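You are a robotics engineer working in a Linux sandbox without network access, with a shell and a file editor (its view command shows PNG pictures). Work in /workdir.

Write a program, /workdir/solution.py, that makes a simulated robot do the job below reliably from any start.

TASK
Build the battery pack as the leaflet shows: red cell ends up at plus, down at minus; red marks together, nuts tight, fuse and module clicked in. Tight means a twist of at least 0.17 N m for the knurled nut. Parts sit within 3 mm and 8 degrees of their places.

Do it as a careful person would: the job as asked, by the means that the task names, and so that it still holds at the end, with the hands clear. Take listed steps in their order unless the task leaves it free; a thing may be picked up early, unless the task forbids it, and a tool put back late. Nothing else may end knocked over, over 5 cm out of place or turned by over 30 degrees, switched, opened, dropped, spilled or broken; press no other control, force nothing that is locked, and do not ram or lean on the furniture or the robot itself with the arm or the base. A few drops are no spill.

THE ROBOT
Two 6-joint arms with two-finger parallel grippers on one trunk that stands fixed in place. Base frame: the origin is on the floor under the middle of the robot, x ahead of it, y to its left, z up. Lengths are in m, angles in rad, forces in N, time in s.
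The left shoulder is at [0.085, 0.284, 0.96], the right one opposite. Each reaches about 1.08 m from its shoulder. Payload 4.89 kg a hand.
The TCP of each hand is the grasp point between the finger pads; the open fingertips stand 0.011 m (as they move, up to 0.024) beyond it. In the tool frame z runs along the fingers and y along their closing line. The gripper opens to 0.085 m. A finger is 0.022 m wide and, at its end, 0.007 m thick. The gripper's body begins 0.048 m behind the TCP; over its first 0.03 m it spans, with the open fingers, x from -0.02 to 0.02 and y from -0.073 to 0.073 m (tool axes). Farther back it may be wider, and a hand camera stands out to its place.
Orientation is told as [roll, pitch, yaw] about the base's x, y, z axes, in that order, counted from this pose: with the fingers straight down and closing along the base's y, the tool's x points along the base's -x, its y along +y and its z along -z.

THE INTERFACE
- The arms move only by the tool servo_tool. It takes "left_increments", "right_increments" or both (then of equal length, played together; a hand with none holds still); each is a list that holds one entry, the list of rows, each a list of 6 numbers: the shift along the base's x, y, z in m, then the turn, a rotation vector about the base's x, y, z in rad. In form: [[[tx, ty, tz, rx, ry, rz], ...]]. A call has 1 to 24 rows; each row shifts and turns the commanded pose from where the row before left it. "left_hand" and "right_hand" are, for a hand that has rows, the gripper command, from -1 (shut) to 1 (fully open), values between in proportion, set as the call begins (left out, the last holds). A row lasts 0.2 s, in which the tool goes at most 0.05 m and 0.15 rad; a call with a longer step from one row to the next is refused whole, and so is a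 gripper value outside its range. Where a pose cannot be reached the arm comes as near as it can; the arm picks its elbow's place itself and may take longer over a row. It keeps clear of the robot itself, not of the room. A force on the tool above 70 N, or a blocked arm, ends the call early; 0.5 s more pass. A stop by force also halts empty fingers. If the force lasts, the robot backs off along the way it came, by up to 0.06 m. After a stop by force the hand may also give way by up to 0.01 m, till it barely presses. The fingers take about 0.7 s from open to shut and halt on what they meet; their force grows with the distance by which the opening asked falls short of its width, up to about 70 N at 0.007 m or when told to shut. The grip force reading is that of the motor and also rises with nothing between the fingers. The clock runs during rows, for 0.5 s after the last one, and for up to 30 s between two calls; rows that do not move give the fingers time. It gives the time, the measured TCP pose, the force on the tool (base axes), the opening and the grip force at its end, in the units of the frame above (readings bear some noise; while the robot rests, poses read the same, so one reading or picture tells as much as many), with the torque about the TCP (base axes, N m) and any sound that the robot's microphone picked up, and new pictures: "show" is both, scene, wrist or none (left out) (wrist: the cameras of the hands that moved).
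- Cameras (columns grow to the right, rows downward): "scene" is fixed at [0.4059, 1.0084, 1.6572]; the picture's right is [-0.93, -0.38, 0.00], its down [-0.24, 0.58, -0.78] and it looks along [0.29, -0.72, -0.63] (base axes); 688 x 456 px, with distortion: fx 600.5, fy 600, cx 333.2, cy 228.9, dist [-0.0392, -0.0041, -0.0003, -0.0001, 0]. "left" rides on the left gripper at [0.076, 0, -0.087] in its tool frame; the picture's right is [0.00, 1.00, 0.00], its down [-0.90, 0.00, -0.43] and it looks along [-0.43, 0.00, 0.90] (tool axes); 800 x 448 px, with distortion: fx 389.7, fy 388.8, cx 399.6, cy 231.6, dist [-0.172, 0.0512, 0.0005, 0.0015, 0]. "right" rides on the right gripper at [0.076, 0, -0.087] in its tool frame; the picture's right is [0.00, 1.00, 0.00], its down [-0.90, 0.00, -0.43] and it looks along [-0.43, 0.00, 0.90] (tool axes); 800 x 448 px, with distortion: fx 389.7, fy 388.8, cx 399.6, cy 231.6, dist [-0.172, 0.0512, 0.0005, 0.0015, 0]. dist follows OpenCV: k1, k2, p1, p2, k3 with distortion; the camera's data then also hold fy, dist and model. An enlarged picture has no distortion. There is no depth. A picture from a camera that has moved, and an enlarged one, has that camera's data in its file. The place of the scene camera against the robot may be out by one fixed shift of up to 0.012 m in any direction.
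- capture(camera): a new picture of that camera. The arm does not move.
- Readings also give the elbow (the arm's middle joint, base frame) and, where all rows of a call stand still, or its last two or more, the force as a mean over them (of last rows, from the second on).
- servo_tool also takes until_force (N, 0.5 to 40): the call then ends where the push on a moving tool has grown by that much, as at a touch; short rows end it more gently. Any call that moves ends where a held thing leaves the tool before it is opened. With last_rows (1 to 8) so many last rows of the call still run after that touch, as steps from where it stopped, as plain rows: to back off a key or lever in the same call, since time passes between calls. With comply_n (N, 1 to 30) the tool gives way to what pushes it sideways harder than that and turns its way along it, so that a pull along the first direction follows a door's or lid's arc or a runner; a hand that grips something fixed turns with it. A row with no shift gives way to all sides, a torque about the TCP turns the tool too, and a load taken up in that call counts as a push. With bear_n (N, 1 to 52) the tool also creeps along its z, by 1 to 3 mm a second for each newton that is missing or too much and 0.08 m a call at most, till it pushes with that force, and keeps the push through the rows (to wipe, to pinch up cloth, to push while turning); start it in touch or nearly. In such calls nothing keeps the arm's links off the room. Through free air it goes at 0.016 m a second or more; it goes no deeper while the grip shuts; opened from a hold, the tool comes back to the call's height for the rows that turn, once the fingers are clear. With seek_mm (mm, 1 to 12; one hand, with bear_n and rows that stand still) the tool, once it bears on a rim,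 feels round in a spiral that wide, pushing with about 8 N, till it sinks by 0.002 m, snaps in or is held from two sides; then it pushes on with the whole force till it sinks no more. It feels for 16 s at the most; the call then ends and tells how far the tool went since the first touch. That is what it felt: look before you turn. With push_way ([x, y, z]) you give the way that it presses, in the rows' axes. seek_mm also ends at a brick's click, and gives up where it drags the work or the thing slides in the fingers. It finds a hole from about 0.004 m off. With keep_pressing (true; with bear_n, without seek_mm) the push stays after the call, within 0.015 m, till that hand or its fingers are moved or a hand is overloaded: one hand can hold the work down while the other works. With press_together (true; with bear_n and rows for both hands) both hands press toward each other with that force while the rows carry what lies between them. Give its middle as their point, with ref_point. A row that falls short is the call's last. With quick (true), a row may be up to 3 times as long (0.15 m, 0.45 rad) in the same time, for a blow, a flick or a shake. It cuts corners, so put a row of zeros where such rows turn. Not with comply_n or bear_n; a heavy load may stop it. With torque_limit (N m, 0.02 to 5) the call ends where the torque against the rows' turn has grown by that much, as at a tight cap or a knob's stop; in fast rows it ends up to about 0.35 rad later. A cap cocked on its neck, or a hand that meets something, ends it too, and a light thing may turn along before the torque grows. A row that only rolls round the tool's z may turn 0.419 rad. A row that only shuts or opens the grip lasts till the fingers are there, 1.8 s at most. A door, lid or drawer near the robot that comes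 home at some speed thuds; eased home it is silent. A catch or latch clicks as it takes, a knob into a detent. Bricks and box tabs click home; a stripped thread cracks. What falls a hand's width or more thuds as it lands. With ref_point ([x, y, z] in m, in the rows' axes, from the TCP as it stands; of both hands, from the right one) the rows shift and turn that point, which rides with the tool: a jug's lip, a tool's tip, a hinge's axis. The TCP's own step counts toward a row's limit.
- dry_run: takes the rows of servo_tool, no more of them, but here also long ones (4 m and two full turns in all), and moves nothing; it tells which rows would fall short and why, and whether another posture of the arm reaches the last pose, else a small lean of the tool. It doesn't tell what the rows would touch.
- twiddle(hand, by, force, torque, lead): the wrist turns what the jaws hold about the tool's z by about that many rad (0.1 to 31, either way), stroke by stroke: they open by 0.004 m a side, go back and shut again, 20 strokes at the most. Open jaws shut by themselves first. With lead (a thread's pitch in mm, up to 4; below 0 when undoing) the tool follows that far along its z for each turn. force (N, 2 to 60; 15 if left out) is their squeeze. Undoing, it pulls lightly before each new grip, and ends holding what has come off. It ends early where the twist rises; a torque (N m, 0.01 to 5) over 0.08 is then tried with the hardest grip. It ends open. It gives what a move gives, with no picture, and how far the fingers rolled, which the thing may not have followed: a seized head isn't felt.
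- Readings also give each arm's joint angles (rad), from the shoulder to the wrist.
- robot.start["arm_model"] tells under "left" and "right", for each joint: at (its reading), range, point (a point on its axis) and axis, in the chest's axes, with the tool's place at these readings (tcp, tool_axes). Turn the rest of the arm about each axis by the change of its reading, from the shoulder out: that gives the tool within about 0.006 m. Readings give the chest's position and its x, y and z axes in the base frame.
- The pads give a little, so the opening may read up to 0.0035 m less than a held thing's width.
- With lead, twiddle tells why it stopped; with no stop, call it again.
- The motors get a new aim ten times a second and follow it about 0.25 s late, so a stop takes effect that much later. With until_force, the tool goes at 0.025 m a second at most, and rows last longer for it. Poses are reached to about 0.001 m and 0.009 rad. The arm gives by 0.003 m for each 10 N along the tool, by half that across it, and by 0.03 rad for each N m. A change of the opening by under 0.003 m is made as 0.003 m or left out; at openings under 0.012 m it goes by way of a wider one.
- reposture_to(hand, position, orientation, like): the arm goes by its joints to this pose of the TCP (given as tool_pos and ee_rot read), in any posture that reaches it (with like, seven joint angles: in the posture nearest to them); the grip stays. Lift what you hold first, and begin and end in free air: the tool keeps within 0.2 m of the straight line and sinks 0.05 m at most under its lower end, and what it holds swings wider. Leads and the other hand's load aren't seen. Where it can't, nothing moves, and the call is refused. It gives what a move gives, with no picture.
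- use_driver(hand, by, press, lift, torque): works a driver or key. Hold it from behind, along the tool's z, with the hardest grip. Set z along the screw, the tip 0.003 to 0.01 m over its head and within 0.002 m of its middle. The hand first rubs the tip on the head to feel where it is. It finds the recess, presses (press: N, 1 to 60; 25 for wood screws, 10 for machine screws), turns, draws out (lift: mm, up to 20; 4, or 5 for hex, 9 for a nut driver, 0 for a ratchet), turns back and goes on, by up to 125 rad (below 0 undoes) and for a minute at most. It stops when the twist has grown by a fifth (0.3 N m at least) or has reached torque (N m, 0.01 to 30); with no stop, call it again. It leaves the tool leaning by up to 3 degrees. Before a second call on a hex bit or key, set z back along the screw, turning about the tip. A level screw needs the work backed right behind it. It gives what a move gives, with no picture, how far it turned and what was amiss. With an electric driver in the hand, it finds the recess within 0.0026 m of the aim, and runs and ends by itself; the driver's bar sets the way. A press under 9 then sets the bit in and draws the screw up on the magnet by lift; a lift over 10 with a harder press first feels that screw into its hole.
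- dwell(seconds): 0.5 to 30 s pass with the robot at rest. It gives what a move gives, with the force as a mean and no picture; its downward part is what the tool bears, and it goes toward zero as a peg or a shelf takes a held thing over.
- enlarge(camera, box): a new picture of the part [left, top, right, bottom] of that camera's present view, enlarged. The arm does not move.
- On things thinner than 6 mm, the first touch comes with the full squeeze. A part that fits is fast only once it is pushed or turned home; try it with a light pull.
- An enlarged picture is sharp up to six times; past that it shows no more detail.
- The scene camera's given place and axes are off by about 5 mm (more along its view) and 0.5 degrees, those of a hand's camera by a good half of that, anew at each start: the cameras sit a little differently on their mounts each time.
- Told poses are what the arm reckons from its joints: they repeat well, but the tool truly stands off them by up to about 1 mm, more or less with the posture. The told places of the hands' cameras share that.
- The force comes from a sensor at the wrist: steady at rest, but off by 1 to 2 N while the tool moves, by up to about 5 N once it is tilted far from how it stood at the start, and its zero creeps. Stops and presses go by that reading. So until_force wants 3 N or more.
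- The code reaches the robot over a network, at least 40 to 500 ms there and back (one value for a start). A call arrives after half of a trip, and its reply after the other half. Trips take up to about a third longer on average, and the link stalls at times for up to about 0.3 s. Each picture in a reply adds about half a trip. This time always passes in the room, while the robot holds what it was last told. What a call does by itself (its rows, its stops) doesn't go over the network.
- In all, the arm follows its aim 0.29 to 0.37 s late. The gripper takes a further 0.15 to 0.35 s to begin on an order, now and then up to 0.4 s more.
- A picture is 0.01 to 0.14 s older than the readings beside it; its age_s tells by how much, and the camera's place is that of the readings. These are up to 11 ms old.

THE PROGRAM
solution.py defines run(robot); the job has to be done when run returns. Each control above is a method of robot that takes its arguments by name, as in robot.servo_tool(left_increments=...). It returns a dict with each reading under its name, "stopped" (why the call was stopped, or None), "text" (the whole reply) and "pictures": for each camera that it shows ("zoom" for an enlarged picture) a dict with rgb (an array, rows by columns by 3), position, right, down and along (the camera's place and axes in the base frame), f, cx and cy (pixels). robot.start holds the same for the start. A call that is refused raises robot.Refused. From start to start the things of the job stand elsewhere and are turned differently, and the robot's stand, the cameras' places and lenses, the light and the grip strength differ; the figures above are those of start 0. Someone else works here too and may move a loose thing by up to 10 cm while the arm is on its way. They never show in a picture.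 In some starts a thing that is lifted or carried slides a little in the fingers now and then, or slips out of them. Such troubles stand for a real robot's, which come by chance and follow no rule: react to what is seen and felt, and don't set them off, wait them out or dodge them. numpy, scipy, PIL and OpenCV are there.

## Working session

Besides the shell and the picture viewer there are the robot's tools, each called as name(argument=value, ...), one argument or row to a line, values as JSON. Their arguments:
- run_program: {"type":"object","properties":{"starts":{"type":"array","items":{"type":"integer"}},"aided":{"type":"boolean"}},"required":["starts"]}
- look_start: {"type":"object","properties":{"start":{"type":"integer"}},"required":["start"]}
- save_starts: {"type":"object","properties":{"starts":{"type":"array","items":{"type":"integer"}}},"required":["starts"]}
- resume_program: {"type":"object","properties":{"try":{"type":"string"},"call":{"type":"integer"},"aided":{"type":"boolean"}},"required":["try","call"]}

Start 0 reads:
t: 0.0
left_tool_pos: [0.4733, 0.3595, 1.0051]
left_ee_rot: [0.0, 0.0, 0.0]
left_force: [0.4, 0.1, -0.1]
left_torque: [-0.01, 0.05, 0.0]
left_gripper_width: 0.0852
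left_grasp_force: 0.0
left_joint angles: [-0.182, -0.175, 0.0, 2.087, 1.913, 1.571, -0.182]
left_elbow: [-0.011, 0.3999, 1.3791]
right_tool_pos: [0.6196, -0.0843, 1.0285]
right_ee_rot: [0.0, 0.002, 0.0]
right_force: [0.1, 0.0, -0.1]
right_torque: [0.01, 0.01, 0.0]
right_gripper_width: 0.0852
right_grasp_force: 0.0
right_joint angles: [0.333, 0.377, 0.0, 1.412, 1.787, 1.571, 0.333]
right_elbow: [0.205, -0.3619, 1.355]
chest position: [-0.0001, -0.0, 0.96]
chest axes: [[1.0, 0.0, 0.0], [0.0, 1.0, 0.0], [0.0, 0.0, 1.0]]
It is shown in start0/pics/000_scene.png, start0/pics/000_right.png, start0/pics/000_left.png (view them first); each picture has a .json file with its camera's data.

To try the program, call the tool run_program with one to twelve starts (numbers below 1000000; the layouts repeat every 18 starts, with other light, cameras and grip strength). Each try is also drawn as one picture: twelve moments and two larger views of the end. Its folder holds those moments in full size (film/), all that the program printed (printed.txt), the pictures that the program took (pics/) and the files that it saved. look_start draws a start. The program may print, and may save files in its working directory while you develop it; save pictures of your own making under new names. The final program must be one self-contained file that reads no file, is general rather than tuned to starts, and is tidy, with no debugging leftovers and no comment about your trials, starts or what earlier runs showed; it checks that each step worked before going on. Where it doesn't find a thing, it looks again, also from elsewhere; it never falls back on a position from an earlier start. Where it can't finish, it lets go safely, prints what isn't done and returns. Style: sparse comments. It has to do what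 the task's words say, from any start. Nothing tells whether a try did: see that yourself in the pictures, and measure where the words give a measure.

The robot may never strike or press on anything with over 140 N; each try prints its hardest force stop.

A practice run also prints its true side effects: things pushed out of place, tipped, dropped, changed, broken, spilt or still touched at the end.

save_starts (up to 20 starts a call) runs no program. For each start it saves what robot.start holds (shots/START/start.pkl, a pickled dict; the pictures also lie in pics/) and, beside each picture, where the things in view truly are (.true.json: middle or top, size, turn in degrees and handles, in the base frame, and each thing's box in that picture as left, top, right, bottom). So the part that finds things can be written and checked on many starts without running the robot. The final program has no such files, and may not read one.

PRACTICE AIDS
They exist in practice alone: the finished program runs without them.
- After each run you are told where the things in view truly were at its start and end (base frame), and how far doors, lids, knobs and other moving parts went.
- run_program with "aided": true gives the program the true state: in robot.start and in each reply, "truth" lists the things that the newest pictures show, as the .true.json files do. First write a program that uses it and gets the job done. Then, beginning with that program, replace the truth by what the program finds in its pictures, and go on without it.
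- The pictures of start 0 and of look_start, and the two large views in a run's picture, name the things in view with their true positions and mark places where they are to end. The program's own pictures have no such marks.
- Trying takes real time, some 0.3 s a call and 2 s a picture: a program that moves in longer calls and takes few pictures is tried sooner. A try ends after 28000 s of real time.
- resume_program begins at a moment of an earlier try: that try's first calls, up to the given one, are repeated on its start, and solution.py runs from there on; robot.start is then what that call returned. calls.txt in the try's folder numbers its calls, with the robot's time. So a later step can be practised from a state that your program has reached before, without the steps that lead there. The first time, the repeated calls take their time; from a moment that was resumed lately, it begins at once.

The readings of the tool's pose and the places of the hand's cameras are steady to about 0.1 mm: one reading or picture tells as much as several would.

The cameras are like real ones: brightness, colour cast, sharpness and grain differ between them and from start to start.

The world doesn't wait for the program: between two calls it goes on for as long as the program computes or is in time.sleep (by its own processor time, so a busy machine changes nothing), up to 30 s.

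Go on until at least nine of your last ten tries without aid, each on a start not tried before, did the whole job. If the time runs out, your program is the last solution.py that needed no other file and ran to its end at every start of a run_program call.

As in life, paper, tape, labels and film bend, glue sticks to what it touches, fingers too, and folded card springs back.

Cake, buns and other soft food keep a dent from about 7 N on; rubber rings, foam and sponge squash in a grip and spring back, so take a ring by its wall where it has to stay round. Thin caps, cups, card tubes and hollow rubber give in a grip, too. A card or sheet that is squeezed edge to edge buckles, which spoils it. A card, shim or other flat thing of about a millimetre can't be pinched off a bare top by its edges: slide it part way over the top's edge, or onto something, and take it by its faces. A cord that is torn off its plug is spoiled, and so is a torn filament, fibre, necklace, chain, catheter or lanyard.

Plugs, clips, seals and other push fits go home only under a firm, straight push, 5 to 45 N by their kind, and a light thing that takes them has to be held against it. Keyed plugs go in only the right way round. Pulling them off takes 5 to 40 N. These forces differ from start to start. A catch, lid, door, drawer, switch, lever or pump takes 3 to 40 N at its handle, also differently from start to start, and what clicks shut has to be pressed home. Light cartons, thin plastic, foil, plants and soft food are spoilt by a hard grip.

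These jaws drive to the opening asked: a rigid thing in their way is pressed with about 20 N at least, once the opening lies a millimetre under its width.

```bash
cd /workdir; ls -laR . | head -50; cat start0/pics/*.json | head -150; nproc; python3 --version
```

```text
.:
total 16
drwxr-xr-x  4 agent agent 4096 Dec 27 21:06 .
drwxr-xr-x 22 root  root  4096 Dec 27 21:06 ..
drwxr-xr-x  2 agent agent 4096 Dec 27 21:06 pics
drwxr-xr-x  3 agent agent 4096 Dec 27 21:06 start0

./pics:
total 8
drwxr-xr-x 2 agent agent 4096 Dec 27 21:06 .
drwxr-xr-x 4 agent agent 4096 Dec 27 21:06 ..

./start0:
total 12
drwxr-xr-x 3 agent agent 4096 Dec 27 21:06 .
drwxr-xr-x 4 agent agent 4096 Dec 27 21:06 ..
drwxr-xr-x 2 agent agent 4096 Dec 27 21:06 pics

./start0/pics:
total 1460
drwxr-xr-x 2 agent agent   4096 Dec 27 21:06 .
drwxr-xr-x 3 agent agent   4096 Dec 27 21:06 ..
-rw-r--r-- 1 agent agent    272 Jan  1  1970 000_left.json
-rw-r--r-- 1 agent agent 521211 Jan  1  1970 000_left.png
-rw-r--r-- 1 agent agent    274 Jan  1  1970 000_right.json
-rw-r--r-- 1 agent agent 456766 Jan  1  1970 000_right.png
-rw-r--r-- 1 agent agent    278 Jan  1  1970 000_scene.json
-rw-r--r-- 1 agent agent 489662 Jan  1  1970 000_scene.png
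{"position": [0.3966, 0.3586, 1.0914], "right": [-0.0014, 1.0, -0.0012], "down": [0.9033, 0.0018, 0.429], "along": [0.429, -0.0005, -0.9033], "f": 389.7, "cx": 399.6, "cy": 231.6, "fy": 388.8, "dist": [-0.172, 0.0512, 0.0005, 0.0015, 0], "model": "radial", "age_s": 0.037}{"position": [0.5442, -0.0853, 1.1147], "right": [-0.0009, 1.0, -0.001], "down": [0.9041, 0.0011, 0.4274], "along": [0.4274, -0.0005, -0.9041], "f": 389.7, "cx": 399.6, "cy": 231.6, "fy": 388.8, "dist": [-0.172, 0.0512, 0.0005, 0.0015, 0], "model": "radial", "age_s": 0.039}{"position": [0.4059, 1.0084, 1.6572], "right": [-0.926, -0.3775, 0.0], "down": [-0.2381, 0.5839, -0.7762], "along": [0.293, -0.7187, -0.6305], "f": 600.5, "cx": 333.2, "cy": 228.9, "fy": 600.0, "dist": [-0.0392, -0.0041, -0.0003, -0.0001, 0], "model": "radial", "age_s": 0.036}2
Python 3.13.15
```

View /workdir/start0/pics/000_scene.png

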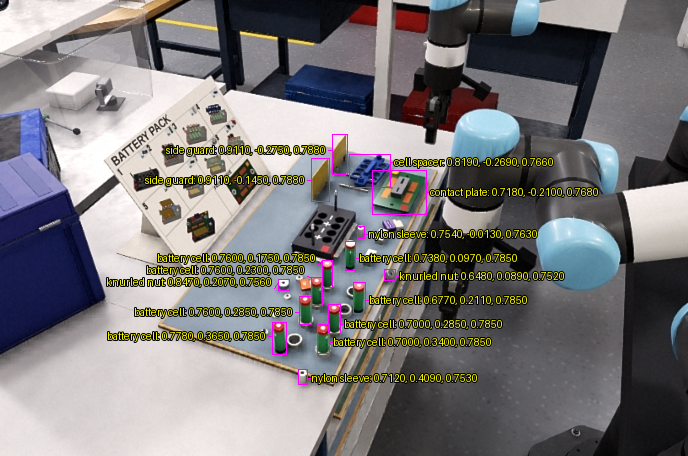

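View /workdir/start0/pics/000_right.png

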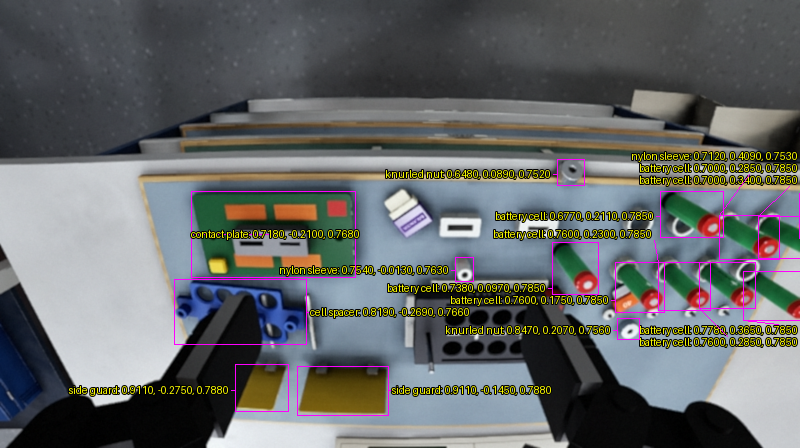

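View /workdir/start0/pics/000_left.png

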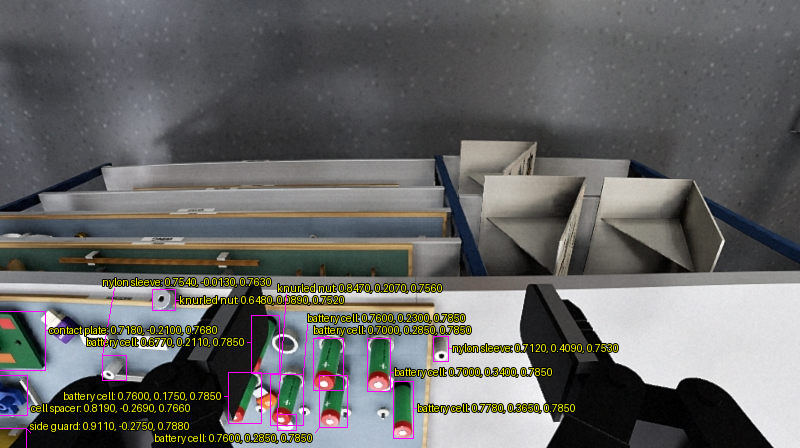

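save_starts(
  starts=[0,1,2,3,4,5,6,7,8,9,10,11,12,13,14,15,16,17],
)

```text
shots/0: start.pkl, pics/000_scene.true.json, pics/000_right.true.json, pics/000_left.true.json
shots/1: start.pkl, pics/000_scene.true.json, pics/000_right.true.json, pics/000_left.true.json
shots/2: start.pkl, pics/000_scene.true.json, pics/000_right.true.json, pics/000_left.true.json
shots/3: start.pkl, pics/000_scene.true.json, pics/000_right.true.json, pics/000_left.true.json
shots/4: start.pkl, pics/000_scene.true.json, pics/000_right.true.json, pics/000_left.true.json
shots/5: start.pkl, pics/000_scene.true.json, pics/000_right.true.json, pics/000_left.true.json
shots/6: start.pkl, pics/000_scene.true.json, pics/000_right.true.json, pics/000_left.true.json
shots/7: start.pkl, pics/000_scene.true.json, pics/000_right.true.json, pics/000_left.true.json
shots/8: start.pkl, pics/000_scene.true.json, pics/000_right.true.json, pics/000_left.true.json
shots/9: start.pkl, pics/000_scene.true.json, pics/000_right.true.json, pics/000_left.true.json
shots/10: start.pkl, pics/000_scene.true.json, pics/000_right.true.json, pics/000_left.true.json
shots/11: start.pkl, pics/000_scene.true.json, pics/000_right.true.json, pics/000_left.true.json
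shots/12: start.pkl, pics/000_scene.true.json, pics/000_right.true.json, pics/000_left.true.json
shots/13: start.pkl, pics/000_scene.true.json, pics/000_right.true.json, pics/000_left.true.json
shots/14: start.pkl, pics/000_scene.true.json, pics/000_right.true.json, pics/000_left.true.json
shots/15: start.pkl, pics/000_scene.true.json, pics/000_right.true.json, pics/000_left.true.json
shots/16: start.pkl, pics/000_scene.true.json, pics/000_right.true.json, pics/000_left.true.json
shots/17: start.pkl, pics/000_scene.true.json, pics/000_right.true.json, pics/000_left.true.json
```

```bash
cd /workdir; ls shots/0 shots/0/pics; cat shots/0/pics/000_scene.true.json; echo; python3 -c "
import pickle
d=pickle.load(open('shots/0/start.pkl','rb'))
for k,v in d.items():
    if k=='pictures':
        for c,p in v.items(): print(c,{a:(b if a!='rgb' else b.shape) for a,b in p.items()})
    else: print(k,v)
"
```

```text
shots/0:
pics
start.pkl

shots/0/pics:
000_left.json
000_left.png
000_left.true.json
000_right.json
000_right.png
000_right.true.json
000_scene.json
000_scene.png
000_scene.true.json
{"time_s": 0.0, "things": [{"name": "battery cell", "centre": [0.7, 0.34, 0.785], "size": [0.021, 0.021, 0.07], "yaw": -115.0, "tilt": 0, "foot_top_z": [0.75, 0.82], "box": [317, 324, 329, 353]}, {"name": "battery cell", "centre": [0.7, 0.285, 0.785], "size": [0.021, 0.021, 0.07], "yaw": -90.0, "tilt": 0, "foot_top_z": [0.75, 0.82], "box": [328, 304, 340, 333]}, {"name": "battery cell", "centre": [0.677, 0.211, 0.785], "size": [0.021, 0.021, 0.07], "yaw": 82.0, "tilt": 0, "foot_top_z": [0.75, 0.82], "box": [353, 282, 365, 313]}, {"name": "battery cell", "centre": [0.738, 0.097, 0.785], "size": [0.021, 0.021, 0.07], "yaw": -156.0, "tilt": 0, "foot_top_z": [0.75, 0.82], "box": [345, 241,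 355, 270]}, {"name": "battery cell", "centre": [0.778, 0.365, 0.785], "size": [0.021, 0.021, 0.07], "yaw": 163.0, "tilt": 0, "foot_top_z": [0.75, 0.82], "box": [272, 322, 286, 354]}, {"name": "battery cell", "centre": [0.76, 0.285, 0.785], "size": [0.021, 0.021, 0.07], "yaw": -65.0, "tilt": 0, "foot_top_z": [0.75, 0.82], "box": [299, 296, 311, 324]}, {"name": "battery cell", "centre": [0.76, 0.23, 0.785], "size": [0.021, 0.021, 0.07], "yaw": -115.0, "tilt": 0, "foot_top_z": [0.75, 0.82], "box": [311, 277, 322, 305]}, {"name": "battery cell", "centre": [0.76, 0.175, 0.785], "size": [0.021, 0.021, 0.07], "yaw": -90.0, "tilt": 0, "foot_top_z": [0.75, 0.82], "box": [322, 260, 332, 287]}, {"name": "nylon sleeve", "centre": [0.712, 0.409, 0.753], "size": [0.015, 0.015, 0.026], "yaw": 157.0, "tilt": 0, "foot_top_z": [0.74, 0.766], "box": [298, 369, 307, 384]}, {"name": "side guard", "centre": [0.911, -0.145, 0.788], "size": [0.1, 0.003, 0.07], "yaw": -90.0, "tilt": 2, "foot_top_z": [0.753, 0.823], "box": [311, 158, 329, 201]}, {"name": "nylon sleeve", "centre": [0.754, -0.013, 0.763], "size": [0.015, 0.015, 0.026], "yaw": 175.0, "tilt": 0, "foot_top_z": [0.75, 0.776], "box": [357, 226, 364, 238]}, {"name": "side guard", "centre": [0.911, -0.275, 0.788], "size": [0.1, 0.003, 0.07], "yaw": -90.0, "tilt": 2, "foot_top_z": [0.753, 0.823], "box": [332, 134, 347, 174]}, {"name": "cell spacer", "centre": [0.819, -0.269, 0.766], "size": [0.16, 0.074, 0.02], "yaw": -92.0, "tilt": 4, "foot_top_z": [0.75, 0.782], "box": [349, 154, 390, 187]}, {"name": "contact plate", "centre": [0.718, -0.21, 0.768], "size": [0.164, 0.094, 0.02], "yaw": -90.0, "tilt": 0, "foot_top_z": [0.758, 0.778], "box": [372, 170, 426, 214]}, {"name": "knurled nut", "centre": [0.648, 0.089, 0.752], "size": [0.023, 0.023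, 0.012], "yaw": 131.0, "tilt": 43, "foot_top_z": [0.737, 0.768], "box": [384, 269, 395, 280]}, {"name": "knurled nut", "centre": [0.847, 0.207, 0.756], "size": [0.023, 0.023, 0.012], "yaw": -17.0, "tilt": 0, "foot_top_z": [0.75, 0.762], "box": [278, 279, 289, 290]}]}
stopped None
text t: 0.0
left_tool_pos: [0.4733, 0.3595, 1.0051]
left_ee_rot: [0.0, 0.0, 0.0]
left_force: [0.4, 0.1, -0.1]
left_torque: [-0.01, 0.05, 0.0]
left_gripper_width: 0.0852
left_grasp_force: 0.0
left_joint angles: [-0.182, -0.175, 0.0, 2.087, 1.913, 1.571, -0.182]
left_elbow: [-0.011, 0.3999, 1.3791]
right_tool_pos: [0.6196, -0.0843, 1.0285]
right_ee_rot: [0.0, 0.002, 0.0]
right_force: [0.1, 0.0, -0.1]
right_torque: [0.01, 0.01, 0.0]
right_gripper_width: 0.0852
right_grasp_force: 0.0
right_joint angles: [0.333, 0.377, 0.0, 1.412, 1.787, 1.571, 0.333]
right_elbow: [0.205, -0.3619, 1.355]
chest position: [-0.0001, -0.0, 0.96]
chest axes: [[1.0, 0.0, 0.0], [0.0, 1.0, 0.0], [0.0, 0.0, 1.0]]
t 0.0
left_tool_pos [0.4733, 0.3595, 1.0051]
left_ee_rot [0.0, 0.0, 0.0]
left_force [0.4, 0.1, -0.1]
left_torque [-0.01, 0.05, 0.0]
left_gripper_width 0.0852
left_grasp_force 0.0
left_joint angles [-0.182, -0.175, 0.0, 2.087, 1.913, 1.571, -0.182]
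left_elbow [-0.011, 0.3999, 1.3791]
right_tool_pos [0.6196, -0.0843, 1.0285]
right_ee_rot [0.0, 0.002, 0.0]
right_force [0.1, 0.0, -0.1]
right_torque [0.01, 0.01, 0.0]
right_gripper_width 0.0852
right_grasp_force 0.0
right_joint angles [0.333, 0.377, 0.0, 1.412, 1.787, 1.571, 0.333]
right_elbow [0.205, -0.3619, 1.355]
chest position [-0.0001, -0.0, 0.96]
chest axes [[1.0, 0.0, 0.0], [0.0, 1.0, 0.0], [0.0, 0.0, 1.0]]
scene {'position': array([0.4059, 1.0084, 1.6572]), 'right': array([-0.926 , -0.3775,  0.    ]), 'down': array([-0.2381,  0.5839, -0.7762]), 'along': array([ 0.293 , -0.7187, -0.6305]), 'f': 600.5, 'cx': 333.2, 'cy': 228.9, 'fy': 600.0, 'dist': array([-0.0392, -0.0041, -0.0003, -0.0001,  0.    ]), 'model': 'radial', 'age_s': 0.036, 'rgb': (456, 688, 3)}
right {'position': array([ 0.5442, -0.0853,  1.1147]), 'right': array([-9.e-04,  1.e+00, -1.e-03]), 'down': array([0.9041, 0.0011, 0.4274]), 'along': array([ 4.274e-01, -5.000e-04, -9.041e-01]), 'f': 389.7, 'cx': 399.6, 'cy': 231.6, 'fy': 388.8, 'dist': array([-0.172 ,  0.0512,  0.0005,  0.0015,  0.    ]), 'model': 'radial', 'age_s': 0.039, 'rgb': (448, 800, 3)}
left {'position': array([0.3966, 0.3586, 1.0914]), 'right': array([-0.0014,  1.    , -0.0012]), 'down': array([0.9033, 0.0018, 0.429 ]), 'along': array([ 4.290e-01, -5.000e-04, -9.033e-01]), 'f': 389.7, 'cx': 399.6, 'cy': 231.6, 'fy': 388.8, 'dist': array([-0.172 ,  0.0512,  0.0005,  0.0015,  0.    ]), 'model': 'radial', 'age_s': 0.037, 'rgb': (448, 800, 3)}
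arm_model {'left': {'at': [-0.18169, -0.17383, 0.00017, 2.08724, 1.91375, 1.57045, -0.18134], 'range': [[-2.96706, 2.96706], [-1.65806, 1.95477], [0.0, 0.0], [0.03491, 2.86234], [-1.15192, 4.76475], [-2.96706, 2.96706], [-3.05433, 3.05433]], 'point': [[0.06, 0.42, 0.0], [0.0849, 0.2843, 0.0], [0.0849, 0.2843, 0.0], [-0.011, 0.3998, 0.4186], [0.3521, 0.4665, 0.2869], [0.3751, 0.3416, 0.2869], [0.4735, 0.3597, 0.1869]], 'axis': [[0.0, 0.0, -1.0], [-0.1806, 0.9836, 0.0], [0.0, 0.0, 0.0], [-0.1806, 0.9836, 0.0], [0.1806, -0.9836, 0.0], [0.9836, 0.1806, 0.0003], [-0.0004, 0.0003, 1.0]], 'slides': [False, False, False, False, False, False, False], 'tcp': [0.4735, 0.3596, 0.0449], 'tool_axes': [[-1.0, -0.0002, -0.0004], [-0.0002, 1.0, -0.0003], [0.0004, -0.0003, -1.0]]}, 'right': {'at': [0.33336, 0.37647, 0.0, 1.4118, 1.78652, 1.57045, 0.33371], 'range': [[-2.96706, 2.96706], [-1.65806, 1.95477], [0.0, 0.0], [0.03491, 2.86234], [-1.15192, 4.76475], [-2.96706, 2.96706], [-3.05433, 3.05433]], 'point': [[0.06, -0.42, 0.0], [0.0148, -0.2896, 0.0], [0.0148, -0.2896, 0.0], [0.2053, -0.3623, 0.3952], [0.567, -0.237, 0.3107], [0.5255, -0.117, 0.3107], [0.6198, -0.0843, 0.2105]], 'axis': [[0.0, 0.0, 1.0], [-0.3272, 0.945, 0.0], [0.0, 0.0, 0.0], [-0.3272, 0.945, 0.0], [0.3272, -0.945, 0.0], [-0.945, -0.3272, 0.0017], [-0.0017, -0.0003, -1.0]], 'slides': [False, False, False, False, False, False, False], 'tcp': [0.6196, -0.0844, 0.0685], 'tool_axes': [[-1.0, 0.0004, 0.0017], [0.0004, 1.0, -0.0003], [-0.0017, -0.0003, -1.0]]}}
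```

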